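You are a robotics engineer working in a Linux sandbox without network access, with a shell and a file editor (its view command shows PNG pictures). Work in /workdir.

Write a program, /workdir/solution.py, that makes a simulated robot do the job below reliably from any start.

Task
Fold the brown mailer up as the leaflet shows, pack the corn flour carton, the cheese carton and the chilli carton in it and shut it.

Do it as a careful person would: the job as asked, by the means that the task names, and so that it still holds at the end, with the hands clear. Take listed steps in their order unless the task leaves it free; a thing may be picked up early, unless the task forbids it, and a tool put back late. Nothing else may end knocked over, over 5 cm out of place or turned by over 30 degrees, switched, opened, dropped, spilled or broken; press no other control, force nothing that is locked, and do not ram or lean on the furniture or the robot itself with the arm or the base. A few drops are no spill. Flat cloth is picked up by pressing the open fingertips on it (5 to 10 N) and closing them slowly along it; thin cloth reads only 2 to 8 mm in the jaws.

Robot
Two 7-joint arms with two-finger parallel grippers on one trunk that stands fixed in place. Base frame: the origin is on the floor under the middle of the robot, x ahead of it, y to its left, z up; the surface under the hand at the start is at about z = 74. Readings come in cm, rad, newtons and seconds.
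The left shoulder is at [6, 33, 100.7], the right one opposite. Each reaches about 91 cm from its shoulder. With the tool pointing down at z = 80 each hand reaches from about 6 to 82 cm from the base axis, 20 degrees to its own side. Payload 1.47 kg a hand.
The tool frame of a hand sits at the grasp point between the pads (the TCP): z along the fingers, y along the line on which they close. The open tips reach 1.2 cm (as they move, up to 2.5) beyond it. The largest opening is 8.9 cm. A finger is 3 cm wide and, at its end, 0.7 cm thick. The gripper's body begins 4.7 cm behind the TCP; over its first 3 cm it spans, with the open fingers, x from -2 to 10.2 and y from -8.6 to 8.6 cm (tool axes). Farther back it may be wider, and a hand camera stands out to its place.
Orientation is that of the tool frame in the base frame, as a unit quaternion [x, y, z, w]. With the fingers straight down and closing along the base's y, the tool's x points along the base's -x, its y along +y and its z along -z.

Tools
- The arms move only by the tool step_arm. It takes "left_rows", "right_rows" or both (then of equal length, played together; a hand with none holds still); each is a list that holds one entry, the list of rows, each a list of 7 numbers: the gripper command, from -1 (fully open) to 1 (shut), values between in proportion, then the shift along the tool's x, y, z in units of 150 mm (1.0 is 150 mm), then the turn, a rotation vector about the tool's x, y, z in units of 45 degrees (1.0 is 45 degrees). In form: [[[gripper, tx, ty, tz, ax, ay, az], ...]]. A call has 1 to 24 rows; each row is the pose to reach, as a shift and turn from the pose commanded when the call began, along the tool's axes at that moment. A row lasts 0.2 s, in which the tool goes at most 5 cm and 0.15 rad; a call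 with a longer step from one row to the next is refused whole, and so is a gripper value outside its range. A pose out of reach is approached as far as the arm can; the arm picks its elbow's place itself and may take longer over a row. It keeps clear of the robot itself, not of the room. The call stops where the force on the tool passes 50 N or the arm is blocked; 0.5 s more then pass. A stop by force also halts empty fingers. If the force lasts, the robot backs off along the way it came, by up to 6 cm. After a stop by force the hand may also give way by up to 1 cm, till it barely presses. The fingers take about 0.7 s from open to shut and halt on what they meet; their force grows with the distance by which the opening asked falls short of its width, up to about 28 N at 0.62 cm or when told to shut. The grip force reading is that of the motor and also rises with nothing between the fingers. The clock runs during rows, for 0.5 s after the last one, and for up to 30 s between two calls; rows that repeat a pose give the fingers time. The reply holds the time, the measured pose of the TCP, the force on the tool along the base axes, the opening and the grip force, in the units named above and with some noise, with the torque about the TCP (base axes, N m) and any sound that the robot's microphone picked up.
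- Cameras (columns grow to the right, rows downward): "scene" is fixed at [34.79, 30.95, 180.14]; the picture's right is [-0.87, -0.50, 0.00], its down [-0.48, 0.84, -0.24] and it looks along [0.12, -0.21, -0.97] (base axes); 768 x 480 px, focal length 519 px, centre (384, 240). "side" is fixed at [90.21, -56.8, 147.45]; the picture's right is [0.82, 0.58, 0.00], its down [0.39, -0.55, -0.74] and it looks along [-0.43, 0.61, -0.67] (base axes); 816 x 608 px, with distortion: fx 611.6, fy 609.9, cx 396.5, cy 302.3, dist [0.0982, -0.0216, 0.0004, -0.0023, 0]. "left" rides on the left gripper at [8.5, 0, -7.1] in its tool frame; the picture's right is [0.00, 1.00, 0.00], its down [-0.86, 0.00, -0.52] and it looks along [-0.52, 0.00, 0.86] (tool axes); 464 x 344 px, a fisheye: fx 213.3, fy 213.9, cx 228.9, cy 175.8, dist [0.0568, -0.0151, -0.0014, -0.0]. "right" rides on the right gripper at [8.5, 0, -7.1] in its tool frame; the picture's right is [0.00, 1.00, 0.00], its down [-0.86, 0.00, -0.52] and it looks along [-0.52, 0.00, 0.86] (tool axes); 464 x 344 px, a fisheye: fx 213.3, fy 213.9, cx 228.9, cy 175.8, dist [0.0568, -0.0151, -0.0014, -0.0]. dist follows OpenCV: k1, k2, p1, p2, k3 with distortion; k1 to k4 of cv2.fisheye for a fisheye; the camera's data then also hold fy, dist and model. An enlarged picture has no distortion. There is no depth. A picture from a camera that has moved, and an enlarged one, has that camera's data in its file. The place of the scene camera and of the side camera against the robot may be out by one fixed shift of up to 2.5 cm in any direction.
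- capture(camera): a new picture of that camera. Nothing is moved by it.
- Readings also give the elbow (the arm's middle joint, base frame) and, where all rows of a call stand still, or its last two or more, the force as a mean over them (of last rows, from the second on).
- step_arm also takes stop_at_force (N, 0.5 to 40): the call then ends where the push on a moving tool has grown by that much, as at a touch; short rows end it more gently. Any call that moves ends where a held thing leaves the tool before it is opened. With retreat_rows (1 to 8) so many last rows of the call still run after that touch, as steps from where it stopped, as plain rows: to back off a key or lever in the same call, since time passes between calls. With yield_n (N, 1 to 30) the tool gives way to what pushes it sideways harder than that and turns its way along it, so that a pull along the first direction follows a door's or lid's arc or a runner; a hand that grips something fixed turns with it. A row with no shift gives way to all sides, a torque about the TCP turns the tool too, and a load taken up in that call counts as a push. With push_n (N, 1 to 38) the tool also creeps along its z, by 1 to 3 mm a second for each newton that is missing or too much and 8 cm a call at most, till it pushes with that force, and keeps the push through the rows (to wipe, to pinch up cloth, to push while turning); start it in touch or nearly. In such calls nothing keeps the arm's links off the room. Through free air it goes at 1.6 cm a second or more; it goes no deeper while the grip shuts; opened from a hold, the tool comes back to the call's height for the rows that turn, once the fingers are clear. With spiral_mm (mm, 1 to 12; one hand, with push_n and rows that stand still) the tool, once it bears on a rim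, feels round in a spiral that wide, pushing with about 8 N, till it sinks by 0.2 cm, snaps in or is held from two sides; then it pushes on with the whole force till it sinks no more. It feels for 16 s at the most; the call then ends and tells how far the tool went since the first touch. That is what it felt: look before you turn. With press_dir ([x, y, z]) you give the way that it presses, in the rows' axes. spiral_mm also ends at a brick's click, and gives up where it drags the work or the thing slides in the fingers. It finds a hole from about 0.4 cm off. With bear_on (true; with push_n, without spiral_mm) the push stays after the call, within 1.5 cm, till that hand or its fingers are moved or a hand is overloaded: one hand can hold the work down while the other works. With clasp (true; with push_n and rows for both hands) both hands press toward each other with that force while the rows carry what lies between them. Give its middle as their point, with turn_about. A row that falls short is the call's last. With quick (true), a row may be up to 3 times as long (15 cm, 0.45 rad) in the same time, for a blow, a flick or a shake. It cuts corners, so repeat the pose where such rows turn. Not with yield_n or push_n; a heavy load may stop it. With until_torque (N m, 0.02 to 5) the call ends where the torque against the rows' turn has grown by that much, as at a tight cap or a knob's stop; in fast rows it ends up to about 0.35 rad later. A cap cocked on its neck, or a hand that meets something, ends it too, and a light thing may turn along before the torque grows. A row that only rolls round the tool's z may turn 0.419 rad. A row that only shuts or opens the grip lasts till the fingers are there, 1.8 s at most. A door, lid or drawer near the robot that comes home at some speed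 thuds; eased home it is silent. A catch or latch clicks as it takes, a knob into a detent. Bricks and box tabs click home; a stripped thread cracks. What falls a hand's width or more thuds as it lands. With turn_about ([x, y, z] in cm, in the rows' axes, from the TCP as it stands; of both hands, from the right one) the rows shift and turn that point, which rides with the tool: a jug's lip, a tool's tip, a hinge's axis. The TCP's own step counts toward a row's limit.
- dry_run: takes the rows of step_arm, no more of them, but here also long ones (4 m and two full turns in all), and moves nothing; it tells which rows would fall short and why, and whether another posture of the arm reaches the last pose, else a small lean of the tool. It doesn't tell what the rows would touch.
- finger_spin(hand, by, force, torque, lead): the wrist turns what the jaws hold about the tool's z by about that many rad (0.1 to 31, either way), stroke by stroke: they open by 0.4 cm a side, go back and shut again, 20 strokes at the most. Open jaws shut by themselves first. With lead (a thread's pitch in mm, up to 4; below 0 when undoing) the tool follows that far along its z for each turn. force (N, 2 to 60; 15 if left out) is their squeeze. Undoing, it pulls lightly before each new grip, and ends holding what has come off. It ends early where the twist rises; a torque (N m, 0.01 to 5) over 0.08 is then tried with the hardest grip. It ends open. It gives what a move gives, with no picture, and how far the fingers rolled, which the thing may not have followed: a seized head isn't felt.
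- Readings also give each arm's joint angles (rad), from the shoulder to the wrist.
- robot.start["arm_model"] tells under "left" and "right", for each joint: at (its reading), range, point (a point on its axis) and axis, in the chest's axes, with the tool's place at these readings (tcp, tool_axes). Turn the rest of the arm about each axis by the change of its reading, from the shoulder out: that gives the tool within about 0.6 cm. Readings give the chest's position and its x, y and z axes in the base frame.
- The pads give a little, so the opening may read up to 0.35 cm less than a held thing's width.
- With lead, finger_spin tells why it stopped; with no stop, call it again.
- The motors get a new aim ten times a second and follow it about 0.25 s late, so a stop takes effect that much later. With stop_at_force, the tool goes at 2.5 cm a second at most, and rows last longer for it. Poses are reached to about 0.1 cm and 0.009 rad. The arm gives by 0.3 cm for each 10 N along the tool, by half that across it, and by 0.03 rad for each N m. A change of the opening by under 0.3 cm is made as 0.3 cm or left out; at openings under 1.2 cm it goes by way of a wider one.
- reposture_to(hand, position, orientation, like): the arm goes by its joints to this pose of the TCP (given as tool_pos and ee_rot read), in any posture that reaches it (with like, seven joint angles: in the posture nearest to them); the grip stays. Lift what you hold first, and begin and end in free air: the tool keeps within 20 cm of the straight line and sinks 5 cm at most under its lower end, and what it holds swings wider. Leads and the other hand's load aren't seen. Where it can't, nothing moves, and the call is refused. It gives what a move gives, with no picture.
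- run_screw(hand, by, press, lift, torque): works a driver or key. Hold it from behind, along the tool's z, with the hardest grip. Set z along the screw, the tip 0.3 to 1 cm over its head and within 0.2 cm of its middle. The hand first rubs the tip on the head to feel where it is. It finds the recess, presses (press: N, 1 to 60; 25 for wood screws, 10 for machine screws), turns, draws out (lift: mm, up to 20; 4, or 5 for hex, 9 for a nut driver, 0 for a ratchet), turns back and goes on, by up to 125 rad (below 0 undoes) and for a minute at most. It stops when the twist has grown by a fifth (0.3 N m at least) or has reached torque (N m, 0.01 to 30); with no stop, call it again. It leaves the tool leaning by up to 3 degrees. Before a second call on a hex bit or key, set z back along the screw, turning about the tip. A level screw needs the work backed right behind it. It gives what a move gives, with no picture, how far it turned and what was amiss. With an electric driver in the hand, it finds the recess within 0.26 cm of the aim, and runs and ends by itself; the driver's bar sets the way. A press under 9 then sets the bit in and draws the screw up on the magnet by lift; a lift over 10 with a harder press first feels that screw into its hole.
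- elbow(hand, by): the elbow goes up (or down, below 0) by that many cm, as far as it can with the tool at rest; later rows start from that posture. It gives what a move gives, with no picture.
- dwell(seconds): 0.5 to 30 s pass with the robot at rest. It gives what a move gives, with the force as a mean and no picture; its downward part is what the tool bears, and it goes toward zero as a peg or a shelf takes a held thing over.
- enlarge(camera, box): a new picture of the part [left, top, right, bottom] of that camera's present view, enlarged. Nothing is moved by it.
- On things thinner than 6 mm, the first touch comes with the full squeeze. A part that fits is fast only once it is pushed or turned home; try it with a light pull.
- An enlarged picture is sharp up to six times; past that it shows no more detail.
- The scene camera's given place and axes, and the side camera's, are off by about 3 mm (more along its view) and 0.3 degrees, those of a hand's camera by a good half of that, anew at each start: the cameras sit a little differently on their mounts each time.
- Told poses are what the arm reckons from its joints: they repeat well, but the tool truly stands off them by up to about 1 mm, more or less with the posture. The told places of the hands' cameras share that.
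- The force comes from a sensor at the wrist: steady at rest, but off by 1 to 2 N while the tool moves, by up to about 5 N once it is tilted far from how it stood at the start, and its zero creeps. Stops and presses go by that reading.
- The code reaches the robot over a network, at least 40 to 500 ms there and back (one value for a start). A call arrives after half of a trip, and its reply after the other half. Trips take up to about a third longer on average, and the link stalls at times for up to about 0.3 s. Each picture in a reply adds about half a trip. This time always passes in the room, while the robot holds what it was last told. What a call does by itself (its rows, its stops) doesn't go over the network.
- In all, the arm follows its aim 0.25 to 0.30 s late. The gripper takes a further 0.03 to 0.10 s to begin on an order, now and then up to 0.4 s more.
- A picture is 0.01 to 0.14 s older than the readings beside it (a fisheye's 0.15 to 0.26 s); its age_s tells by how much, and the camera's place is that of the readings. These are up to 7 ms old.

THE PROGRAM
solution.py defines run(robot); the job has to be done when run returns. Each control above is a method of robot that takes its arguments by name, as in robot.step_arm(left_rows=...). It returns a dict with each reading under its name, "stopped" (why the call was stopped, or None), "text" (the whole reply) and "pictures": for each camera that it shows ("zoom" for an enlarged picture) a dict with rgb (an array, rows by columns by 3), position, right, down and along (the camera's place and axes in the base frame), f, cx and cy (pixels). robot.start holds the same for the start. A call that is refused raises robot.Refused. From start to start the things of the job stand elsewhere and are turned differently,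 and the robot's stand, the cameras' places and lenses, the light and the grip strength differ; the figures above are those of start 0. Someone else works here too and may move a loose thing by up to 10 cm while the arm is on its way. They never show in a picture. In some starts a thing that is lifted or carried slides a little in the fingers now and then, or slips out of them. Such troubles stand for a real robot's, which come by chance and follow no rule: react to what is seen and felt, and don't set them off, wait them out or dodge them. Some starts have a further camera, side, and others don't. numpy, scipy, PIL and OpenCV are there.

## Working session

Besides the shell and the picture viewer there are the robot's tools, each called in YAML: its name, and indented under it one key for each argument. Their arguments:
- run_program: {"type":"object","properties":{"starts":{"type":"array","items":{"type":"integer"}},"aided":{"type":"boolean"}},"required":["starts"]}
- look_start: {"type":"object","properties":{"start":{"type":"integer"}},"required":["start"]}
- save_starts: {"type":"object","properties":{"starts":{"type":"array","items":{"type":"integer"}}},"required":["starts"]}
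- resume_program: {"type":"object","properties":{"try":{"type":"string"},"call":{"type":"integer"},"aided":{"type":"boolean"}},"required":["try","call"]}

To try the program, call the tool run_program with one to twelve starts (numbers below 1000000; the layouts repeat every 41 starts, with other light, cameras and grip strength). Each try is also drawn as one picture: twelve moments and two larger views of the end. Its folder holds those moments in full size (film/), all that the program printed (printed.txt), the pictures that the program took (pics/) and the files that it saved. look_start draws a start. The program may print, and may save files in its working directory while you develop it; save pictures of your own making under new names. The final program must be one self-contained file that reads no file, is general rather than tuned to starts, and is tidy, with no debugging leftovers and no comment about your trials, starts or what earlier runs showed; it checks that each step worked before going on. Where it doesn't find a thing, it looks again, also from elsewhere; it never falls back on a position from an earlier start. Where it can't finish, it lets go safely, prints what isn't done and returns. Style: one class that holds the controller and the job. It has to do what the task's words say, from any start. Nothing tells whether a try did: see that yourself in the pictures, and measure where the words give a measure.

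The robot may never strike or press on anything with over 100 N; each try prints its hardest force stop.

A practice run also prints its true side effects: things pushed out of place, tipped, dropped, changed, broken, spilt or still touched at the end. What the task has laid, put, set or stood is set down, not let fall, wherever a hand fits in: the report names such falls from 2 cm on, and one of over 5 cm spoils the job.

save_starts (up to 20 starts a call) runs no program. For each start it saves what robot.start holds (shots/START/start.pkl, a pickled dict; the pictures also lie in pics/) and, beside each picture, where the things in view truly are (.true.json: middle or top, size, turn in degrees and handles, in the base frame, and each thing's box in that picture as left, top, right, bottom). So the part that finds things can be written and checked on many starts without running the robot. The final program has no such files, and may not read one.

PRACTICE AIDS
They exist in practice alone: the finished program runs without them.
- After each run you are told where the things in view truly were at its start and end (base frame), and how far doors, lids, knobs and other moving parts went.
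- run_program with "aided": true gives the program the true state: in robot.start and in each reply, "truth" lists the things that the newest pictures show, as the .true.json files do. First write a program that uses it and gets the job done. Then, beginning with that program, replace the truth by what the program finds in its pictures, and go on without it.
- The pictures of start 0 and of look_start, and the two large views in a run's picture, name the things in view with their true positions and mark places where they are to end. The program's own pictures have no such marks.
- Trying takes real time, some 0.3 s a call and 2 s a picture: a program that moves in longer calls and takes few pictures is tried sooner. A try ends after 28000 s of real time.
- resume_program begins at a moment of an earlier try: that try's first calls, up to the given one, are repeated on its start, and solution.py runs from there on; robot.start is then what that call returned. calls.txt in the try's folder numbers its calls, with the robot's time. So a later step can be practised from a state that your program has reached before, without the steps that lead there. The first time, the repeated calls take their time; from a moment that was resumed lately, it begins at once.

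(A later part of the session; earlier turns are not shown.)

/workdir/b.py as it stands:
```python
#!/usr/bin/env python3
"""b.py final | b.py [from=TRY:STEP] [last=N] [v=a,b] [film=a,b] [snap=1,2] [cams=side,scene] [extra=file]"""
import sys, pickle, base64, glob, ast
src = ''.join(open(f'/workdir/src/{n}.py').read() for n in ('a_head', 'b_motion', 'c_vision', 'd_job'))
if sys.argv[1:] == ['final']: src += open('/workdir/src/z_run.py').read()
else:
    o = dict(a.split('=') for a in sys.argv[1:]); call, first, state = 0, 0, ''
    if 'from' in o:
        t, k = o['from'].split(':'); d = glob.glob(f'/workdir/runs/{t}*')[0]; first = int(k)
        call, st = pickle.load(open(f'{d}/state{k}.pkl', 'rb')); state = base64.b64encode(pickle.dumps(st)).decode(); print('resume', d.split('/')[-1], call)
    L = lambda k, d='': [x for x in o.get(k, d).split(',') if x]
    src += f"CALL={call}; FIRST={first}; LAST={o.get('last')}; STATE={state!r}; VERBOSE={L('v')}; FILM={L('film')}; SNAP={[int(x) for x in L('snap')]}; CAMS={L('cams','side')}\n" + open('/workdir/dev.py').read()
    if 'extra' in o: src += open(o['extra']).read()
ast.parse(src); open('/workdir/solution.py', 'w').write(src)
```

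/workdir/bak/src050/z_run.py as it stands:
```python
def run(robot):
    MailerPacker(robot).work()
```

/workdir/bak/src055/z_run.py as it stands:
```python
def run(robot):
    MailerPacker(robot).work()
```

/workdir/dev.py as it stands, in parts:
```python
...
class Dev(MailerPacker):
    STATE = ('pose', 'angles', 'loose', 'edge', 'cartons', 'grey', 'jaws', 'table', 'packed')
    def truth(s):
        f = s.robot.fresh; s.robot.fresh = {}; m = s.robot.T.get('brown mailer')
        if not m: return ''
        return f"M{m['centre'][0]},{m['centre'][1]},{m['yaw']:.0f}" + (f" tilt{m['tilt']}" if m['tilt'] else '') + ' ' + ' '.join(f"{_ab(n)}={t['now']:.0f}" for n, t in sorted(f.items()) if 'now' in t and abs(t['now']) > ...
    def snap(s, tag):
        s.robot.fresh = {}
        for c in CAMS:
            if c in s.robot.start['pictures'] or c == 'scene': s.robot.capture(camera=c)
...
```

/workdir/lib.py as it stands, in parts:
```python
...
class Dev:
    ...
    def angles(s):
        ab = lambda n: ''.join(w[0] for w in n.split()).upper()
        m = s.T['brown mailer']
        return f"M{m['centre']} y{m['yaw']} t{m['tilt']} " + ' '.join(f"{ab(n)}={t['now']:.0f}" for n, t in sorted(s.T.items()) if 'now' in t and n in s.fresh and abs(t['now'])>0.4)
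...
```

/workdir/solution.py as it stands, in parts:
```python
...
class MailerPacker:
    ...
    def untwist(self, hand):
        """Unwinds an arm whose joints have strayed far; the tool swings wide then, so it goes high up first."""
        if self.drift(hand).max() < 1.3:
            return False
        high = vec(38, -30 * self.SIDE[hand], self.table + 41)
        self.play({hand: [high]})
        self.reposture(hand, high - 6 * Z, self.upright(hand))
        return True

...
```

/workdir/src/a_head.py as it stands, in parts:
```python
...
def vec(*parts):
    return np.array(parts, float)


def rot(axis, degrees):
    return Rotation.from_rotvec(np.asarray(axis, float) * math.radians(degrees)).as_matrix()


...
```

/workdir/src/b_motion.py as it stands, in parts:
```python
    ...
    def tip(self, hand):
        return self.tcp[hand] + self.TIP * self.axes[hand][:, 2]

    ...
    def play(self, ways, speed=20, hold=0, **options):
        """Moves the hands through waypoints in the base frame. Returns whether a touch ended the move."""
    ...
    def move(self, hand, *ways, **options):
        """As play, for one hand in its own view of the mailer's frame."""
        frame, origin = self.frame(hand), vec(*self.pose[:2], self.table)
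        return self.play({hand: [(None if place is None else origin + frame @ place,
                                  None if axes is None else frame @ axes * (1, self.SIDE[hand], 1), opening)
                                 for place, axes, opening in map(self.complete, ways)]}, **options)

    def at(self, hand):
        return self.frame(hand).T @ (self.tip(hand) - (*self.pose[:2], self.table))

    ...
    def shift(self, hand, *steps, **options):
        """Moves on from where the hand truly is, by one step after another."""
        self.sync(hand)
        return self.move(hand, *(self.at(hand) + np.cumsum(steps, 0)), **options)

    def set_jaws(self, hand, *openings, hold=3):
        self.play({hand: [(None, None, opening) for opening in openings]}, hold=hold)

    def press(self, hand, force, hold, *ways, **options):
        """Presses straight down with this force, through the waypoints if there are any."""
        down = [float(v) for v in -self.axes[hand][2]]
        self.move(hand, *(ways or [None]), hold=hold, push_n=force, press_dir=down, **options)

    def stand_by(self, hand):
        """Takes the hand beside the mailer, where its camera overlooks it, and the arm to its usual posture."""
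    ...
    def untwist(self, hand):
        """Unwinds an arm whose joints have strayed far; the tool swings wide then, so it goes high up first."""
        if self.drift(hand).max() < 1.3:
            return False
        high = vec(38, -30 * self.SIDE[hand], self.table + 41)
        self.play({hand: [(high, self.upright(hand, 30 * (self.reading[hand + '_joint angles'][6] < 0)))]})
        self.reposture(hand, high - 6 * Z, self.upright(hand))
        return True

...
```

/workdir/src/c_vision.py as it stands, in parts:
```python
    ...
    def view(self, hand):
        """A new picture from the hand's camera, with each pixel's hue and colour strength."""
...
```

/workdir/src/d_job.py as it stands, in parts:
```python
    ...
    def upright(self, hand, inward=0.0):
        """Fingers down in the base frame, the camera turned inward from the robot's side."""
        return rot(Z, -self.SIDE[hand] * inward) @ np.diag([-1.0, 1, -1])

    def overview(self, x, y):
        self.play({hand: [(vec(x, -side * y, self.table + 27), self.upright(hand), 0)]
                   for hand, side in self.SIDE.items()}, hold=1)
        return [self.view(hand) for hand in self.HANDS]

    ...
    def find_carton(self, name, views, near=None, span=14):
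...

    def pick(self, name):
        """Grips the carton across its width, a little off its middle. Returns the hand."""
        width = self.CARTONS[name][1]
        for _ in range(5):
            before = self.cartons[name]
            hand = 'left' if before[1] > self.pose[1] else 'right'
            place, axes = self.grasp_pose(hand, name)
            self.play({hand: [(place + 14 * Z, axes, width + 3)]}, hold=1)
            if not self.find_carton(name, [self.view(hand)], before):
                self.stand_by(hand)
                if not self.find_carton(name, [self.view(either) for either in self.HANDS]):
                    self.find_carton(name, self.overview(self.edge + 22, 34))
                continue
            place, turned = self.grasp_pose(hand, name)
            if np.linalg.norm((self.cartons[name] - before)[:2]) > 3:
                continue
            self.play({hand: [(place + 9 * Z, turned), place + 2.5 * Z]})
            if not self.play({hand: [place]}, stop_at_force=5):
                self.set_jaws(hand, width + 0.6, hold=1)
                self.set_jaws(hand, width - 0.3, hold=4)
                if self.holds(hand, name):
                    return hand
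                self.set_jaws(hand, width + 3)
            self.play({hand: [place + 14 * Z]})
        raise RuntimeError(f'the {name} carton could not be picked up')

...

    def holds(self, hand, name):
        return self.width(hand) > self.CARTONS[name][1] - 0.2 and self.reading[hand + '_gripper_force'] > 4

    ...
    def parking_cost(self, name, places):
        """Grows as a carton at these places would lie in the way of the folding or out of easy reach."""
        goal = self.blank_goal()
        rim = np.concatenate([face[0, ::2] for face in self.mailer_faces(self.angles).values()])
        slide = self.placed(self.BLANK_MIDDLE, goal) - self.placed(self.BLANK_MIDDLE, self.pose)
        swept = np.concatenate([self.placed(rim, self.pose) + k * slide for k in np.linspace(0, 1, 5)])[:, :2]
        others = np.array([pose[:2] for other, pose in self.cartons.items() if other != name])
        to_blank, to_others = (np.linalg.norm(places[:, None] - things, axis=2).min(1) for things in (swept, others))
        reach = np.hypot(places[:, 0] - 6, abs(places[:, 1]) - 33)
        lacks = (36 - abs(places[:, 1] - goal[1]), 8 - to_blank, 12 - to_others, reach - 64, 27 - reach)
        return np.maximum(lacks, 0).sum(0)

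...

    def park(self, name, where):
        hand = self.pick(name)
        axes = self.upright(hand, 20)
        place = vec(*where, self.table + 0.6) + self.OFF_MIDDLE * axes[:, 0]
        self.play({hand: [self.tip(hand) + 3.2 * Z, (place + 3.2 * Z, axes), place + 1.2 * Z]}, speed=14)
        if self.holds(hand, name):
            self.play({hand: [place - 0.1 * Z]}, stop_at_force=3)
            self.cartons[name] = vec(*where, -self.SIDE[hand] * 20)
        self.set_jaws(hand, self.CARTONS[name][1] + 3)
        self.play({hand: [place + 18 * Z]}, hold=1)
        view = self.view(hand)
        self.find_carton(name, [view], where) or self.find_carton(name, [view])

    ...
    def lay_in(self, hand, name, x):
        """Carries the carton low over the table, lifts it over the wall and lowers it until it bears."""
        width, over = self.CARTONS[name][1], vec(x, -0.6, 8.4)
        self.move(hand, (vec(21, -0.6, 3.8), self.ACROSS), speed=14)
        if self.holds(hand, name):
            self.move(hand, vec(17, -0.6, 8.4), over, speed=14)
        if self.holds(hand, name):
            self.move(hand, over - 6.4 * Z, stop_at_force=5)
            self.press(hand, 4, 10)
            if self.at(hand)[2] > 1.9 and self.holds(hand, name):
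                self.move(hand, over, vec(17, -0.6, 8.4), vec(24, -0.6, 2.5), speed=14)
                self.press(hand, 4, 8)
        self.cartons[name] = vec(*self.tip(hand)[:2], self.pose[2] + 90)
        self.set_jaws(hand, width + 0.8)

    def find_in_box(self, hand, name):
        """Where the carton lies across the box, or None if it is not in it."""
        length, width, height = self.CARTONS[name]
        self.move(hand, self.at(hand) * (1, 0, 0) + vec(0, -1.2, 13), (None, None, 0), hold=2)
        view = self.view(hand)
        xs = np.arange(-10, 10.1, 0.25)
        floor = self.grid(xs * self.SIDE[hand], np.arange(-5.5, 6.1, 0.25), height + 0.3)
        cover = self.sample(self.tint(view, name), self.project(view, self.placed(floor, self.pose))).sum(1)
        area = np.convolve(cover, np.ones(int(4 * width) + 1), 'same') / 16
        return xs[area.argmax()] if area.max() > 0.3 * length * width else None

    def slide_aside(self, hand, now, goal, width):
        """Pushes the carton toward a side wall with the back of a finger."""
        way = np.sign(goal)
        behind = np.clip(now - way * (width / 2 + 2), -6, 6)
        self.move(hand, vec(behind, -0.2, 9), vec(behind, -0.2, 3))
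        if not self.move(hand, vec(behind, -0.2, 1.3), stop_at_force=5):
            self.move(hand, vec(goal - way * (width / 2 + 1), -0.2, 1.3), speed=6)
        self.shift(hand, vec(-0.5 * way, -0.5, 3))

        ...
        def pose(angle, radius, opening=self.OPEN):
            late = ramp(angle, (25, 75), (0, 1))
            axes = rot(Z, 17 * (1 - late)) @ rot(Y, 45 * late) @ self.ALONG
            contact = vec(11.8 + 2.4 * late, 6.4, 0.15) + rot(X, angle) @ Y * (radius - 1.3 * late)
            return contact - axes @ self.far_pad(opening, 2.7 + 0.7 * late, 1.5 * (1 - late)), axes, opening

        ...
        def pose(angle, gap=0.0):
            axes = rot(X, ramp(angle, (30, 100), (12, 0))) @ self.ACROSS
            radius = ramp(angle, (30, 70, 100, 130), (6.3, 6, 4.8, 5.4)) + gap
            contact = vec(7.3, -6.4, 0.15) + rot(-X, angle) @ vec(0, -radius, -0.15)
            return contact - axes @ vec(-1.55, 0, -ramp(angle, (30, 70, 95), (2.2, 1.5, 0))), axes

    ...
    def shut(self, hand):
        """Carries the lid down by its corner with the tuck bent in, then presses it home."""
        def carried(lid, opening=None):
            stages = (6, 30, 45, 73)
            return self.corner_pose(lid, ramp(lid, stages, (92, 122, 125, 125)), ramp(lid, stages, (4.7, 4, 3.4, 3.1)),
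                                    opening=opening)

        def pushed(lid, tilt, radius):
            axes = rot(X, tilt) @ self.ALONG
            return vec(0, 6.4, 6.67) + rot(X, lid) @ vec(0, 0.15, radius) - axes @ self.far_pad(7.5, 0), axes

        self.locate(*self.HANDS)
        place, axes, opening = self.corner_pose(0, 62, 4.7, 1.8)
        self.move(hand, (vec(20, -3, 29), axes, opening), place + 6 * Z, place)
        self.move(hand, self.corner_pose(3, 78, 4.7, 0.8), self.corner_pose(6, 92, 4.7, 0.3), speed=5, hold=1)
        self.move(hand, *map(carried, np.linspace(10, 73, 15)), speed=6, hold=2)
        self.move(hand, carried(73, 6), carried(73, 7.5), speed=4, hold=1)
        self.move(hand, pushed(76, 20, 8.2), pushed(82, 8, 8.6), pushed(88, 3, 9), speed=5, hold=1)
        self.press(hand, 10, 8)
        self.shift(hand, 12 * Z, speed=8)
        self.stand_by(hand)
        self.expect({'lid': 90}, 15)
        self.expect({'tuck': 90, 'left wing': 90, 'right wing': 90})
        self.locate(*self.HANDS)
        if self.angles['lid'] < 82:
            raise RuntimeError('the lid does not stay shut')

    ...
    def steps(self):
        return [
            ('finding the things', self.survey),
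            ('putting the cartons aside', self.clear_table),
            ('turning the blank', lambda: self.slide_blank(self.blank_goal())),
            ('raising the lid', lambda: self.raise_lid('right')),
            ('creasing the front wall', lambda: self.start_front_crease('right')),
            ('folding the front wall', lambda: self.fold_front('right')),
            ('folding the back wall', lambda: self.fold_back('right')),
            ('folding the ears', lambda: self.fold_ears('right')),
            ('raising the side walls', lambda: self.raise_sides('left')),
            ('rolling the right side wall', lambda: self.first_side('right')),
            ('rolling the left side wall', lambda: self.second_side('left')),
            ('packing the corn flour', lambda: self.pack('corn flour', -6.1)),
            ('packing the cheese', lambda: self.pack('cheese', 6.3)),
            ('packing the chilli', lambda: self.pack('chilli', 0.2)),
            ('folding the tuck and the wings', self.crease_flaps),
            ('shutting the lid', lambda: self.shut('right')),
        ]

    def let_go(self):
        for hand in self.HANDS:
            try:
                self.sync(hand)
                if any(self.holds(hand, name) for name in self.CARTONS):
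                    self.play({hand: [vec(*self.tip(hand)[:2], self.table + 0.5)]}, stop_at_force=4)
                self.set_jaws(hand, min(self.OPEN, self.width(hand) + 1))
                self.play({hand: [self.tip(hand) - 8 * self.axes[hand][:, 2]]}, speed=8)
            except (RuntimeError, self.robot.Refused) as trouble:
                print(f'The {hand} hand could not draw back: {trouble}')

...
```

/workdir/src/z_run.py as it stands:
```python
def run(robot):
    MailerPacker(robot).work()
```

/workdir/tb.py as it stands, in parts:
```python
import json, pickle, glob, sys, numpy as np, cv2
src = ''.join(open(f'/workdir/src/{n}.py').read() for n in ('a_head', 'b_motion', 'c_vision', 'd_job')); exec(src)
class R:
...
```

```bash
cd /workdir && cat > sub.py <<'E'
def sub(path, old, new):
    s=open(path).read(); assert s.count(old)==1, (path, old, s.count(old)); open(path,'w').write(s.replace(old,new))
def between(path, a, b, new):
    s=open(path).read(); i=s.index(a); j=s.index(b,i); open(path,'w').write(s[:i]+new+s[j:])
A,B,C,D=('/workdir/src/'+n+'.py' for n in ('a_head','b_motion','c_vision','d_job'))
E
python3 - <<'E'
from sub import *
sub(B,"        self.play({hand: [(high, self.upright(hand, 30 * (self.reading[hand + '_joint angles'][6] < 0)))]})\n","        self.play({hand: [high]})\n")
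between(D,"    def pick(self, name):","    def holds(",'''    def pick(self, name, stretch=False):
        """Grips the carton across its width and returns the hand; to stretch, it leans toward the robot."""
        width = self.CARTONS[name][1]
        for _ in range(5):
            before = self.cartons[name]
            hand = 'left' if before[1] > self.pose[1] else 'right'
            place, axes = self.grasp_pose(hand, name, stretch)
            self.play({hand: [(place + 14 * Z, axes, width + 3)]}, hold=1)
            if not self.find_carton(name, [self.view(hand)], before):
                self.stand_by(hand)
                if not self.find_carton(name, [self.view(either) for either in self.HANDS]):
                    self.find_carton(name, self.overview(self.edge + 22, 34))
                continue
            place, axes = self.grasp_pose(hand, name, stretch)
            if np.linalg.norm((self.cartons[name] - before)[:2]) > 3:
                continue
            self.play({hand: [(place + 9 * Z, axes), place + 2.5 * Z]}, hold=1)
            aligned = np.linalg.norm(self.tip(hand) - place - 2.5 * Z) < 1.2 and np.allclose(self.axes[hand], axes, atol=0.15)
            if aligned and not self.play({hand: [place]}, stop_at_force=5):
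                self.set_jaws(hand, width + 0.6, hold=1)
                self.set_jaws(hand, width - 0.3, hold=4)
                if self.holds(hand, name):
                    self.picked_at = place
                    return hand
                self.set_jaws(hand, width + 3)
            self.play({hand: [self.tip(hand) + 12 * Z]})
            self.stand_by(hand)
        raise RuntimeError(f'the {name} carton could not be picked up')

    def grasp_pose(self, hand, name, stretch):
        x, y, yaw = self.cartons[name]
        inward = (15 - self.SIDE[hand] * yaw) % 180 - 15
        axes = self.upright(hand, inward)
        lean = -self.LEAN if stretch and inward > 80 else self.LEAN
        return vec(x, y, self.table + 0.7) + self.OFF_MIDDLE * axes[:, 0], axes @ rot(Y, -lean)

''')
between(D,"    def park(self, name, where):","        self.play({hand: [self.tip(hand) + 3.2 * Z",'''    def park(self, name, where):
        hand = self.pick(name, stretch=True)
        place = vec(*where, self.table + 0.7) + self.OFF_MIDDLE * self.upright(hand, 20)[:, 0]
        axes = self.upright(hand, 20) @ rot(Y, math.copysign(self.LEAN, self.axes[hand][2, 0]))
''')
sub(D,"reach - 64, 27 - reach","reach - 61, 27 - reach")
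sub(D,"self.move(hand, (vec(21, -0.6, 3.8), self.ACROSS), speed=14)","self.move(hand, (vec(21, -0.6, 3.9), rot(X, self.LEAN) @ self.ACROSS), speed=14)")
sub(D,"vec(x, -0.6, 8.4)\n","vec(x, -0.6, 8.5)\n")
sub(D,"self.move(hand, vec(17, -0.6, 8.4), over, speed=14)","self.move(hand, vec(17, -0.6, 8.5), over, speed=14)")
sub(D,"over, vec(17, -0.6, 8.4), vec(24","over, vec(17, -0.6, 8.5), vec(24")
sub(D,"self.at(hand)[2] > 1.9 and","self.at(hand)[2] > 2 and")
sub(D,"self.set_jaws(hand, width + 0.8)","self.set_jaws(hand, width + 0.6)")
sub(D,"vec(0, -1.2, 13), (None, None, 0), hold=2)","vec(0, 0, 13), (None, None, 0), hold=2)")
sub(D,"goal - way * (width / 2 + 1), -0.2","goal - way * (width / 2 + 1.45), -0.2")
sub(D,"'corn flour', -6.1","'corn flour', -5.75")
sub(D,"'cheese', 6.3","'cheese', 6")
sub(D,"'chilli', 0.2)","'chilli', 0.25)")
E
grep -n "find_in_box\|slide_aside\|lay_in" runs/055_start3/full.txt | sed -E "s/\|.*//; s/ +/ /g" | cut -c1-170; grep "shut:" runs/055_start{3,12}/full.txt runs/052_start18/full.txt | sed -E "s/\|.*//; s/ +/ /g"
```

```text
175: #215 lay_in:602 l:[21. -0.6 3.8] F[ 0.4 -1.1 0.3] w4.97 r:[10.1 -1.5 7.1] F[-0.8 -0.8 3.8] w0.0 
176: #216 lay_in:604 l:[ 2.3 -0.6 8.4] F[ 0.3 -0.7 0.6] w4.97 r:[10.1 -1.5 7.1] F[-1.1 -1.3 4.6] w0.0 
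177: #217 lay_in:606 l:[ 2.3 -0.6 2. ] F[ 0.4 -0.9 0.4] w4.97 r:[10.1 -1.5 7.1] F[-0.2 -1.6 4.6] w0.0 
178: #218 lay_in:607 l:[ 2.4 -0.7 1.1] F[ 0.5 -1. 0.5] w4.97 r:[10.1 -1.5 7.1] F[-0.3 -1.5 4.8] w0.0 
179: #219 lay_in:612 l:[ 2.4 -0.7 1.1] F[ 0.4 -1.1 1.2] w5.84 r:[10.1 -1.5 7.1] F[-0.3 -1.4 4.7] w0.0 
180: #220 find_in_box:617 l:[ 2.4 -1.2 13. ] F[ 0.4 -0.9 1.3] w0.0 r:[10.1 -1.5 7.1] F[-0.4 -1.4 4.8] w0.0 
181: #222 slide_aside:629 l:[-2. -0.2 3. ] F[ 0.3 -0.8 1.3] w0.0 r:[10.1 -1.5 7.1] F[-0.4 -1.6 5. ] w0.0 
182: #223 slide_aside:630 l:[-2. -0.2 1.3] F[ 0.4 -0.8 1. ] w0.0 r:[10.1 -1.5 7.1] F[-0.4 -1.5 5. ] w0.0 
183: #224 slide_aside:631 l:[ 2.6 -0.2 1.3] F[-0.1 -0.9 1.3] w0.0 r:[10.1 -1.5 7.1] F[-0.1 -1.4 4.9] w0.0 
184: #225 slide_aside:632 l:[ 2.1 -0.7 4.3] F[ 0.4 -0.9 1. ] w0.0 r:[10.1 -1.5 7.1] F[-0.5 -0.9 4.6] w0.0 
185: #226 find_in_box:617 l:[ 2.1 -1.2 13. ] F[ 0.3 -0.9 1.3] w0.0 r:[10.1 -1.5 7.1] F[-0.2 -1.3 4.9] w0.0 
198: #242 lay_in:602 r:[21. -0.6 3.8] F[ 0. -0.4 0.3] w4.51 
199: #243 lay_in:604 r:[ 2.3 -0.6 8.4] F[ 0.2 0.1 -0.1] w4.51 
200: #244 lay_in:606 r:[ 2.3 -0.6 2. ] F[ 0. -0.7 0.1] w4.51 
201: #245 lay_in:607 r:[ 2.2 -0.7 0.8] F[ 0.4 -0.1 2.4] w4.51 
202: #246 lay_in:612 r:[ 2.2 -0.7 0.8] F[ 0.1 -0.5 0.8] w5.32 
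203: #247 find_in_box:617 r:[ 2.2 -1.2 13. ] F[ 0.1 -0.6 0.7] w0.0 
204: #249 slide_aside:629 r:[-2. -0.2 3. ] F[ 0.1 -0.6 0.9] w0.0 
205: #250 slide_aside:630 r:[-2. -0.2 1.3] F[ 0.2 -0.7 0.9] w0.0 
206: #251 slide_aside:631 r:[ 3. -0.2 1.3] F[ 0.1 -0.6 0.7] w0.0 
207: #252 slide_aside:632 r:[ 2.6 -0.8 4.1] F[ 0.1 -0.3 0.3] w0.0 
208: #253 find_in_box:617 r:[ 2.6 -1.2 13. ] F[-0.2 -0.5 0.4] w0.0 
220: #268 lay_in:602 r:[21. -0.6 3.8] F[-0.2 -0.9 0.7] w3.95 
221: #269 lay_in:604 l:[10.1 -1.6 7.1] F[ 0.4 -0.6 3. ] w0.0 r:[ 0.2 -0.6 8.4] F[ 0.1 -0.4 0. ] w3.95 
222: #270 lay_in:606 l:[10.1 -1.6 7.1] F[ 0.5 -0.9 3. ] w0.0 r:[ 0.2 -0.6 2. ] F[ 0.1 -0.7 0.4] w3.95 
223: #271 lay_in:607 l:[10.1 -1.6 7.1] F[ 0.4 -0.9 2.9] w0.0 r:[ 0.4 -0.7 1. ] F[ 0.2 -0.2 0.2] w3.95 
224: #272 lay_in:612 l:[10.1 -1.6 7.1] F[ 0.6 -0.9 2.8] w0.0 r:[ 0.4 -0.7 1. ] F[ 0.2 -0.2 0.7] w4.83 
225: #273 find_in_box:617 l:[10.1 -1.6 7.1] F[ 0.6 -0.9 2.9] w0.0 r:[ 0.4 -1.2 13. ] F[ 0.2 -0.2 0.7] w0.0 
runs/055_start3/full.txt: #309 shut:1060 r:[-0. 5.3 21.1] F[ 0.7 -0.6 1. ] w5.98 
runs/055_start3/full.txt: #310 shut:1061 r:[ 0. 3. 18.3] F[ 0.3 -0.6 2.4] w5.11 
runs/055_start3/full.txt: #311 shut:1062 r:[ 0. -3. 8.2] F[ 0. -0.7 3.2] w3.99 
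runs/055_start3/full.txt: #312 shut:1063 r:[ 0. -4.3 6.7] F[0.7 0.1 3. ] w7.53 
runs/055_start3/full.txt: #313 shut:1064 r:[ 0. -6.3 6.2] F[ 4.5 2.8 13.9] w7.66 
runs/055_start3/full.txt: #314 shut:1065 r:[-0. -5.9 7. ] F[2.5 2.9 9.8] w7.63 
runs/055_start3/full.txt: #315 shut:1066 r:[ 0. -6.1 18.5] F[ 0.2 -0.8 0.8] w7.46 
runs/055_start3/full.txt: #316 shut:1067 r:[26. -3. 22.] F[ 0.1 -1. 0.8] w0.0 
runs/055_start12/full.txt: #334 shut:1060 r:[ 0. 5.3 21.1] F[ 0.2 0.4 -0.2] w6.03 
runs/055_start12/full.txt: #335 shut:1061 r:[ 0. 3. 18.3] F[-0.3 0.4 0.5] w5.16 
runs/055_start12/full.txt: #336 shut:1062 r:[ 0. -3. 8.2] F[0.2 1. 2.1] w3.99 
runs/055_start12/full.txt: #337 shut:1063 r:[ 0. -4.3 6.7] F[0.7 1.4 0.9] w7.47 
runs/055_start12/full.txt: #338 shut:1064 r:[-0. -6.3 6.2] F[0.6 1.6 2. ] w7.47 
runs/055_start12/full.txt: #339 shut:1065 r:[-0. -6. 5.3] F[2.2 3. 8.7] w7.65 
runs/055_start12/full.txt: #340 shut:1066 r:[ 0. -6.1 16.8] F[-0. 0.2 -0.8] w7.44 
runs/055_start12/full.txt: #341 shut:1067 r:[26. -3. 22.] F[ 0.1 0.3 -0.6] w0.0 
runs/052_start18/full.txt: #291 shut:1032 r:[ 0. 5.3 21.1] F[-0.3 0.1 0.2] w6.05 
runs/052_start18/full.txt: #292 shut:1033 r:[-0. 3. 18.3] F[-1. 0.2 1.2] w5.15 
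runs/052_start18/full.txt: #293 shut:1034 r:[-0. -3. 8.2] F[-1.3 0.6 1.2] w3.96 
runs/052_start18/full.txt: #294 shut:1035 r:[-0. -4.3 6.7] F[-0.4 1.7 5.1] w7.63 
runs/052_start18/full.txt: #295 shut:1036 r:[-0. -6.3 6.2] F[1. 0.7 2.2] w7.45 
runs/052_start18/full.txt: #296 shut:1037 r:[ 0. -5.9 5.4] F[3.1 2.7 8.5] w7.6 
runs/052_start18/full.txt: #297 shut:1038 r:[ 0. -6.1 16.8] F[ 0.1 0.2 -0.6] w7.42 
runs/052_start18/full.txt: #298 shut:1039 r:[26. -3. 22.] F[-0.3 0.2 -0.5] w0.0 
```

```bash
cd /workdir && python3 - <<'E'
from sub import *
sub(D,"""        self.press(hand, 10, 8)
        self.shift(hand, 12 * Z, speed=8)
""","""        self.press(hand, 10, 8)
        if self.at(hand)[2] > 5.9:
            self.press(hand, 16, 8)
        home = self.at(hand)[2] < 5.9
        self.shift(hand, 12 * Z, speed=8)
""")
sub(D,"if self.angles['lid'] < 82:","if not home or self.angles['lid'] < 82:")
sub(D,"""                if any(self.holds(hand, name) for name in self.CARTONS):
                    self.play({hand: [vec(*self.tip(hand)[:2], self.table + 0.5)]}, stop_at_force=4)
""","""                if any(self.holds(hand, name) for name in self.CARTONS):
                    self.play({hand: [vec(*place[:2], self.table + 9) for place in (self.tip(hand), self.picked_at)]}, speed=8)
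                    self.play({hand: [self.picked_at]}, stop_at_force=4)
""")
E
sed -i "s/STATE = ('pose', 'angles', 'loose', 'edge', 'cartons', 'grey', 'jaws', 'table', 'packed')/STATE = ('pose', 'angles', 'loose', 'edge', 'cartons', 'grey', 'jaws', 'table', 'picked_at')/" dev.py
./b.py snap=15 cams=scene,side v=peel
```

```text
(no output)
```

run_program:
  starts: [1,13,3,5]
  aided: true

```text
start 1: the program ran to its end; ended at 932 s after 382 calls; force stops 1, the hardest at 50 N; side effects: none; picture: runs/056_start1/film.png
truly, at the start (base frame, cm): brown mailer middle [37.4, 3.9, 74.1], turned -63.0 degrees; corn flour carton middle [51.4, 34.2, 75.0], turned -164.0 degrees; brown mailer inside top [37.8, 4.1, 74.3], turned -63.0 degrees; cheese carton middle [41.0, -23.9, 74.9], turned 165.0 degrees; chilli carton middle [30.5, -31.6, 74.9], turned 166.0 degrees; brown mailer right inner wall middle [47.2, -14.9, 74.1], turned to 0.0 degrees (shut 90.0, open 0.0); brown mailer right wall top middle [45.6, -11.8, 74.1], turned to 0.0 degrees (shut 90.0, open 0.0); brown mailer back wall middle [46.0, 8.4, 74.1], turned to -0.0 degrees (shut 90.0, open 0.0); brown mailer left back ear middle [39.7, 20.2, 74.1], turned to 0.0 degrees (shut 90.0, open 0.0); brown mailer right outer wall middle [43.9, -8.6, 74.1], turned to 0.0 degrees (shut 90.0, open 0.0); brown mailer lid middle [54.4, 12.8, 74.1], turned to -0.0 degrees (shut 90.0, open 0.0); brown mailer left lid wing middle [48.9, 23.6, 74.1], turned to 0.0 degrees (shut 90.0, open 0.0); brown mailer right front ear middle [35.1, -12.3, 74.1], turned to -0.0 degrees (shut 90.0, open 0.0); brown mailer left outer wall middle [30.9, 16.5, 74.1], turned to 0.0 degrees (shut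 90.0, open 0.0); brown mailer right back ear middle [52.0, -3.5, 74.1], turned to 0.0 degrees (shut 90.0, open 0.0); brown mailer left wall top middle [29.3, 19.7, 74.1], turned to 0.0 degrees (shut 90.0, open 0.0)
truly, at the end (base frame, cm): brown mailer middle [43.8, -2.9, 74.1], turned -89.0 degrees; corn flour carton middle [43.9, 3.2, 75.3], turned -180.0 degrees; brown mailer inside top [44.2, -2.9, 74.3], turned -89.0 degrees; cheese carton middle [44.2, -4.9, 75.2], turned -179.0 degrees; chilli carton middle [44.5, -26.6, 74.9], turned -179.0 degrees; brown mailer right lid wing middle [50.6, -14.9, 87.0], turned to 1.2 degrees (shut 90.0, open 0.0); brown mailer left lid wing middle [50.2, 9.3, 87.0], turned to -0.3 degrees (shut 90.0, open 0.0); brown mailer tuck flap middle [50.6, -2.8, 96.0], turned to -0.0 degrees (shut 90.0, open 0.0); brown mailer right wall top middle [44.0, -13.4, 80.6], turned to 90.8 degrees (shut 90.0, open 0.0); brown mailer left wall top middle [43.6, 7.6, 80.7], turned to 88.8 degrees (shut 90.0, open 0.0); brown mailer right outer wall middle [44.0, -13.8, 77.4], turned to 89.6 degrees (shut 90.0, open 0.0); brown mailer left outer wall middle [43.6, 7.9, 77.4], turned to 89.6 degrees (shut 90.0, open 0.0); brown mailer right inner wall middle [44.0, -13.1, 77.4], turned to 88.6 degrees (shut 90.0, open 0.0); brown mailer left inner wall middle [43.6, 7.2, 77.5], turned to 90.6 degrees (shut 90.0, open 0.0); brown mailer lid middle [50.4, -2.8, 86.9], turned to -0.8 degrees (shut 90.0, open 0.0); brown mailer front wall middle [37.4, -3.0, 77.4], turned to 90.1 degrees (shut 90.0, open 0.0)
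truly, parts that move: brown mailer right inner wall turns from 90 (shut) to 0 (open) degrees: 0 at the start, -0.1 to 111.3 on the way, 88.6 at the end; brown mailer right wall top turns from 90 (shut) to 0 (open) degrees: 0 at the start, 0 to 91.8 on the way, 90.8 at the end; brown mailer back wall turns from 90 (shut) to 0 (open) degrees: -0 at the start, -0 to 137.5 on the way, 89.5 at the end; brown mailer left back ear turns from 90 (shut) to 0 (open) degrees: 0 at the start, -4.5 to 162.4 on the way, 89.6 at the end; brown mailer right outer wall turns from 90 (shut) to 0 (open) degrees: 0 at the start, 0 to 95.7 on the way, 89.6 at the end; brown mailer lid turns from 90 (shut) to 0 (open) degrees: -0 at the start, -2 to 13.9 on the way, -0.8 at the end; brown mailer left lid wing turns from 90 (shut) to 0 (open) degrees: 0 at the start, -0.3 to 3 on the way, -0.3 at the end; brown mailer right front ear turns from 90 (shut) to 0 (open) degrees: -0 at the start, -4.3 to 166.2 on the way, 89.6 at the end

start 13: the program ran to its end; ended at 596 s after 267 calls; force stops 1, the hardest at 70 N; side effects: tb box front is still touched; tb box right side is still touched; tb box right inner is still touched; picture: runs/056_start13/film.png
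truly, at the start (base frame, cm): brown mailer middle [54.9, 18.2, 74.1], turned 120.0 degrees; corn flour carton middle [52.8, 45.7, 75.0], turned -44.0 degrees; brown mailer inside top [54.5, 18.0, 74.3], turned 120.0 degrees; cheese carton middle [48.8, -28.0, 74.9], turned 76.0 degrees; chilli carton middle [62.0, -14.3, 74.9], turned 51.0 degrees; brown mailer left lid wing middle [44.2, -1.8, 74.1], turned to 0.0 degrees (shut 90.0, open 0.0); brown mailer right back ear middle [40.0, 25.1, 74.1], turned to 0.0 degrees (shut 90.0, open 0.0); brown mailer tuck flap middle [30.3, 4.2, 74.1], turned to -0.0 degrees (shut 90.0, open 0.0); brown mailer lid middle [38.2, 8.7, 74.1], turned to 0.0 degrees (shut 90.0, open 0.0); brown mailer right lid wing middle [32.1, 19.2, 74.1], turned to 0.0 degrees (shut 90.0, open 0.0); brown mailer back wall middle [46.5, 13.4, 74.1], turned to -0.0 degrees (shut 90.0, open 0.0); brown mailer right outer wall middle [47.9, 30.5, 74.1], turned to 0.0 degrees (shut 90.0, open 0.0); brown mailer left back ear middle [53.2, 1.9, 74.1], turned to 0.0 degrees (shut 90.0, open 0.0); brown mailer right wall top middle [46.1, 33.6, 74.1], turned to 0.0 degrees (shut 90.0, open 0.0); brown mailer right inner wall middle [44.3, 36.7, 74.1], turned to 0.0 degrees (shut 90.0, open 0.0); brown mailer right front ear middle [56.5, 34.6, 74.1], turned to -0.0 degrees (shut 90.0, open 0.0)
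truly, at the end (base frame, cm): brown mailer middle [43.2, -4.6, 78.0], turned -92.0 degrees; corn flour carton middle [53.9, 46.9, 75.0], turned -160.0 degrees; brown mailer inside top [43.7, -4.6, 78.1], turned -92.0 degrees; cheese carton middle [48.3, -38.9, 74.9], turned 160.0 degrees; chilli carton middle [62.0, -38.9, 74.9], turned 160.0 degrees; brown mailer right front ear middle [39.7, -13.7, 84.7], turned to 89.4 degrees (shut 90.0, open 0.0); brown mailer right outer wall middle [43.6, -14.4, 83.8], turned to 89.2 degrees (shut 90.0, open 0.0); brown mailer right inner wall middle [43.7, -12.9, 83.9], turned to 103.9 degrees (shut 90.0, open 0.0); brown mailer right wall top middle [44.3, -13.4, 86.9], turned to 60.0 degrees (shut 90.0, open 0.0); brown mailer right back ear middle [47.5, -14.4, 83.1], turned to 89.4 degrees (shut 90.0, open 0.0); brown mailer left lid wing middle [54.6, 9.3, 85.5], turned to -1.0 degrees (shut 90.0, open 0.0); brown mailer left front ear middle [40.5, 6.8, 79.6], turned to 87.6 degrees (shut 90.0, open 0.0); brown mailer front wall middle [37.3, -3.3, 82.5], turned to 82.2 degrees (shut 90.0, open 0.0); brown mailer left back ear middle [48.3, 6.3, 77.9], turned to 83.6 degrees (shut 90.0, open 0.0); brown mailer left wall top middle [44.8, 12.0, 78.4], turned to 1.1 degrees (shut 90.0, open 0.0); brown mailer left inner wall middle [45.4, 15.0, 80.1], turned to 1.2 degrees (shut 90.0, open 0.0)
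truly, parts that move: brown mailer left lid wing turns from 90 (shut) to 0 (open) degrees: 0 at the start, -1 to 6.3 on the way, -1 at the end; brown mailer right back ear turns from 90 (shut) to 0 (open) degrees: 0 at the start, -3.9 to 157.6 on the way, 89.4 at the end; brown mailer tuck flap turns from 90 (shut) to 0 (open) degrees: -0 at the start, -0.2 to -0 on the way, -0.2 at the end; brown mailer lid turns from 90 (shut) to 0 (open) degrees: 0 at the start, -2.4 to 12.2 on the way, 0.3 at the end; brown mailer right lid wing turns from 90 (shut) to 0 (open) degrees: 0 at the start, -1.8 to 7.9 on the way, 1.3 at the end; brown mailer back wall turns from 90 (shut) to 0 (open) degrees: -0 at the start, -0 to 137.3 on the way, 63.2 at the end; brown mailer right outer wall turns from 90 (shut) to 0 (open) degrees: 0 at the start, 0 to 96.3 on the way, 89.2 at the end; brown mailer left back ear turns from 90 (shut) to 0 (open) degrees: 0 at the start, -4 to 163.8 on the way, 83.6 at the end

start 3: the program ran to its end; ended at 737 s after 358 calls; force stops 0; side effects: none; picture: runs/056_start3/film.png
truly, at the start (base frame, cm): brown mailer middle [42.4, -6.5, 74.1], turned -107.0 degrees; corn flour carton middle [59.8, 26.0, 75.0], turned 57.0 degrees; brown mailer inside top [42.8, -6.6, 74.3], turned -107.0 degrees; cheese carton middle [47.6, -34.3, 74.9], turned -83.0 degrees; chilli carton middle [62.5, -44.9, 74.9], turned 7.0 degrees; brown mailer right inner wall middle [36.3, -26.8, 74.1], turned to 0.0 degrees (shut 90.0, open 0.0); brown mailer right wall top middle [37.4, -23.4, 74.1], turned to 0.0 degrees (shut 90.0, open 0.0); brown mailer right back ear middle [47.7, -22.0, 74.1], turned to 0.0 degrees (shut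 90.0, open 0.0); brown mailer right outer wall middle [38.4, -20.0, 74.1], turned to 0.0 degrees (shut 90.0, open 0.0); brown mailer left front ear middle [37.1, 9.1, 74.1], turned to -0.0 degrees (shut 90.0, open 0.0); brown mailer left outer wall middle [46.5, 7.1, 74.1], turned to 0.0 degrees (shut 90.0, open 0.0); brown mailer front wall middle [33.2, -3.7, 74.1], turned to 0.0 degrees (shut 90.0, open 0.0); brown mailer right lid wing middle [57.4, -23.6, 74.1], turned to 0.0 degrees (shut 90.0, open 0.0); brown mailer left wall top middle [47.5, 10.5, 74.1], turned to 0.0 degrees (shut 90.0, open 0.0); brown mailer left inner wall middle [48.5, 13.9, 74.1], turned to 0.0 degrees (shut 90.0, open 0.0); brown mailer right front ear middle [29.5, -16.5, 74.1], turned to -0.0 degrees (shut 90.0, open 0.0)
truly, at the end (base frame, cm): brown mailer middle [46.5, -2.4, 74.1], turned -91.0 degrees; corn flour carton middle [47.1, 2.3, 75.3], turned -3.0 degrees; brown mailer inside top [46.9, -2.4, 74.3], turned -91.0 degrees; cheese carton middle [46.6, -5.3, 75.2], turned -1.0 degrees; chilli carton middle [46.2, -26.9, 74.9], turned -1.0 degrees; brown mailer left lid wing middle [53.4, 9.6, 87.0], turned to -0.9 degrees (shut 90.0, open 0.0); brown mailer right lid wing middle [52.8, -14.6, 87.0], turned to 1.3 degrees (shut 90.0, open 0.0); brown mailer tuck flap middle [53.4, -2.5, 96.0], turned to -0.0 degrees (shut 90.0, open 0.0); brown mailer left wall top middle [46.7, 8.2, 80.6], turned to 93.6 degrees (shut 90.0, open 0.0); brown mailer right wall top middle [46.3, -12.9, 80.7], turned to 90.2 degrees (shut 90.0, open 0.0); brown mailer left outer wall middle [46.7, 8.5, 77.4], turned to 89.6 degrees (shut 90.0, open 0.0); brown mailer left inner wall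 middle [46.7, 7.8, 77.4], turned to 85.8 degrees (shut 90.0, open 0.0); brown mailer right outer wall middle [46.3, -13.2, 77.4], turned to 89.6 degrees (shut 90.0, open 0.0); brown mailer right inner wall middle [46.3, -12.5, 77.4], turned to 89.2 degrees (shut 90.0, open 0.0); brown mailer lid middle [53.1, -2.5, 86.9], turned to -0.8 degrees (shut 90.0, open 0.0); brown mailer front wall middle [40.1, -2.2, 77.4], turned to 90.2 degrees (shut 90.0, open 0.0)
truly, parts that move: brown mailer right inner wall turns from 90 (shut) to 0 (open) degrees: 0 at the start, -0.1 to 111.2 on the way, 89.2 at the end; brown mailer right wall top turns from 90 (shut) to 0 (open) degrees: 0 at the start, 0 to 91.4 on the way, 90.2 at the end; brown mailer right back ear turns from 90 (shut) to 0 (open) degrees: 0 at the start, -4.9 to 159 on the way, 89.6 at the end; brown mailer right outer wall turns from 90 (shut) to 0 (open) degrees: 0 at the start, 0 to 97 on the way, 89.6 at the end; brown mailer left front ear turns from 90 (shut) to 0 (open) degrees: -0 at the start, -1.3 to 172 on the way, 89.6 at the end; brown mailer left outer wall turns from 90 (shut) to 0 (open) degrees: 0 at the start, 0 to 91 on the way, 89.6 at the end; brown mailer front wall turns from 90 (shut) to 0 (open) degrees: 0 at the start, 0 to 134.2 on the way, 90.2 at the end; brown mailer right lid wing turns from 90 (shut) to 0 (open) degrees: 0 at the start, -2.1 to 7.4 on the way, 1.3 at the end

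start 5: the program ran to its end; ended at 762 s after 348 calls; force stops 0; side effects: none; picture: runs/056_start5/film.png
truly, at the start (base frame, cm): brown mailer middle [50.5, -0.4, 74.1], turned -91.0 degrees; corn flour carton middle [55.0, 45.3, 75.0], turned 151.0 degrees; brown mailer inside top [50.9, -0.4, 74.3], turned -91.0 degrees; cheese carton middle [57.3, -39.1, 74.9], turned 90.0 degrees; chilli carton middle [67.8, -29.7, 74.9], turned -7.0 degrees; brown mailer left front ear middle [41.1, 13.1, 74.1], turned to -0.0 degrees (shut 90.0, open 0.0); brown mailer left outer wall middle [50.6, 13.7, 74.1], turned to 0.0 degrees (shut 90.0, open 0.0); brown mailer left wall top middle [50.7, 17.3, 74.1], turned to 0.0 degrees (shut 90.0, open 0.0); brown mailer left inner wall middle [50.7, 20.8, 74.1], turned to 0.0 degrees (shut 90.0, open 0.0); brown mailer front wall middle [40.8, -0.3, 74.1], turned to 0.0 degrees (shut 90.0, open 0.0); brown mailer left back ear middle [60.1, 12.8, 74.1], turned to 0.0 degrees (shut 90.0, open 0.0); brown mailer back wall middle [60.1, -0.5, 74.1], turned to -0.0 degrees (shut 90.0, open 0.0); brown mailer right front ear middle [40.8, -13.7, 74.1], turned to -0.0 degrees (shut 90.0, open 0.0); brown mailer right wall top middle [50.3, -18.1, 74.1], turned to 0.0 degrees (shut 90.0, open 0.0); brown mailer right outer wall middle [50.3, -14.5, 74.1], turned to 0.0 degrees (shut 90.0, open 0.0); brown mailer right inner wall middle [50.2, -21.6, 74.1], turned to 0.0 degrees (shut 90.0, open 0.0)
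truly, at the end (base frame, cm): brown mailer middle [51.4, -1.9, 74.1], turned -88.0 degrees; corn flour carton middle [51.4, 3.6, 75.3], turned 1.0 degrees; brown mailer inside top [51.8, -1.9, 74.3], turned -88.0 degrees; cheese carton middle [51.7, -3.9, 75.2], turned -177.0 degrees; chilli carton middle [52.7, -25.6, 74.9], turned 3.0 degrees; brown mailer right lid wing middle [58.4, -13.8, 87.0], turned to 1.2 degrees (shut 90.0, open 0.0); brown mailer left lid wing middle [57.5, 10.5, 87.0], turned to -0.9 degrees (shut 90.0, open 0.0); brown mailer tuck flap middle [58.1, -1.6, 96.0], turned to -0.0 degrees (shut 90.0, open 0.0); brown mailer right wall top middle [51.8, -12.4, 80.6], turned to 92.8 degrees (shut 90.0, open 0.0); brown mailer left wall top middle [50.9, 8.6, 80.6], turned to 92.9 degrees (shut 90.0, open 0.0); brown mailer right outer wall middle [51.8, -12.8, 77.4], turned to 89.6 degrees (shut 90.0, open 0.0); brown mailer left outer wall middle [50.9, 8.9, 77.4], turned to 89.6 degrees (shut 90.0, open 0.0); brown mailer right inner wall middle [51.8, -12.0, 77.4], turned to 86.5 degrees (shut 90.0, open 0.0); brown mailer left inner wall middle [51.0, 8.2, 77.4], turned to 86.4 degrees (shut 90.0, open 0.0); brown mailer lid middle [58.0, -1.6, 86.9], turned to -0.6 degrees (shut 90.0, open 0.0); brown mailer front wall middle [45.0, -2.2, 77.4], turned to 90.2 degrees (shut 90.0, open 0.0)
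truly, parts that move: brown mailer left front ear turns from 90 (shut) to 0 (open) degrees: -0 at the start, -1.2 to 172 on the way, 89.6 at the end; brown mailer left outer wall turns from 90 (shut) to 0 (open) degrees: 0 at the start, 0 to 90.4 on the way, 89.6 at the end; brown mailer left wall top turns from 90 (shut) to 0 (open) degrees: 0 at the start, -17.1 to 99.1 on the way, 92.9 at the end; brown mailer left inner wall turns from 90 (shut) to 0 (open) degrees: 0 at the start, -19.9 to 108.6 on the way, 86.4 at the end; brown mailer front wall turns from 90 (shut) to 0 (open) degrees: 0 at the start, 0 to 134.6 on the way, 90.2 at the end; brown mailer left back ear turns from 90 (shut) to 0 (open) degrees: 0 at the start, -5.3 to 160.5 on the way, 89.6 at the end; brown mailer back wall turns from 90 (shut) to 0 (open) degrees: -0 at the start, -0 to 138 on the way, 89.5 at the end; brown mailer right front ear turns from 90 (shut) to 0 (open) degrees: -0 at the start, -1.2 to 170.8 on the way, 89.6 at the end
```

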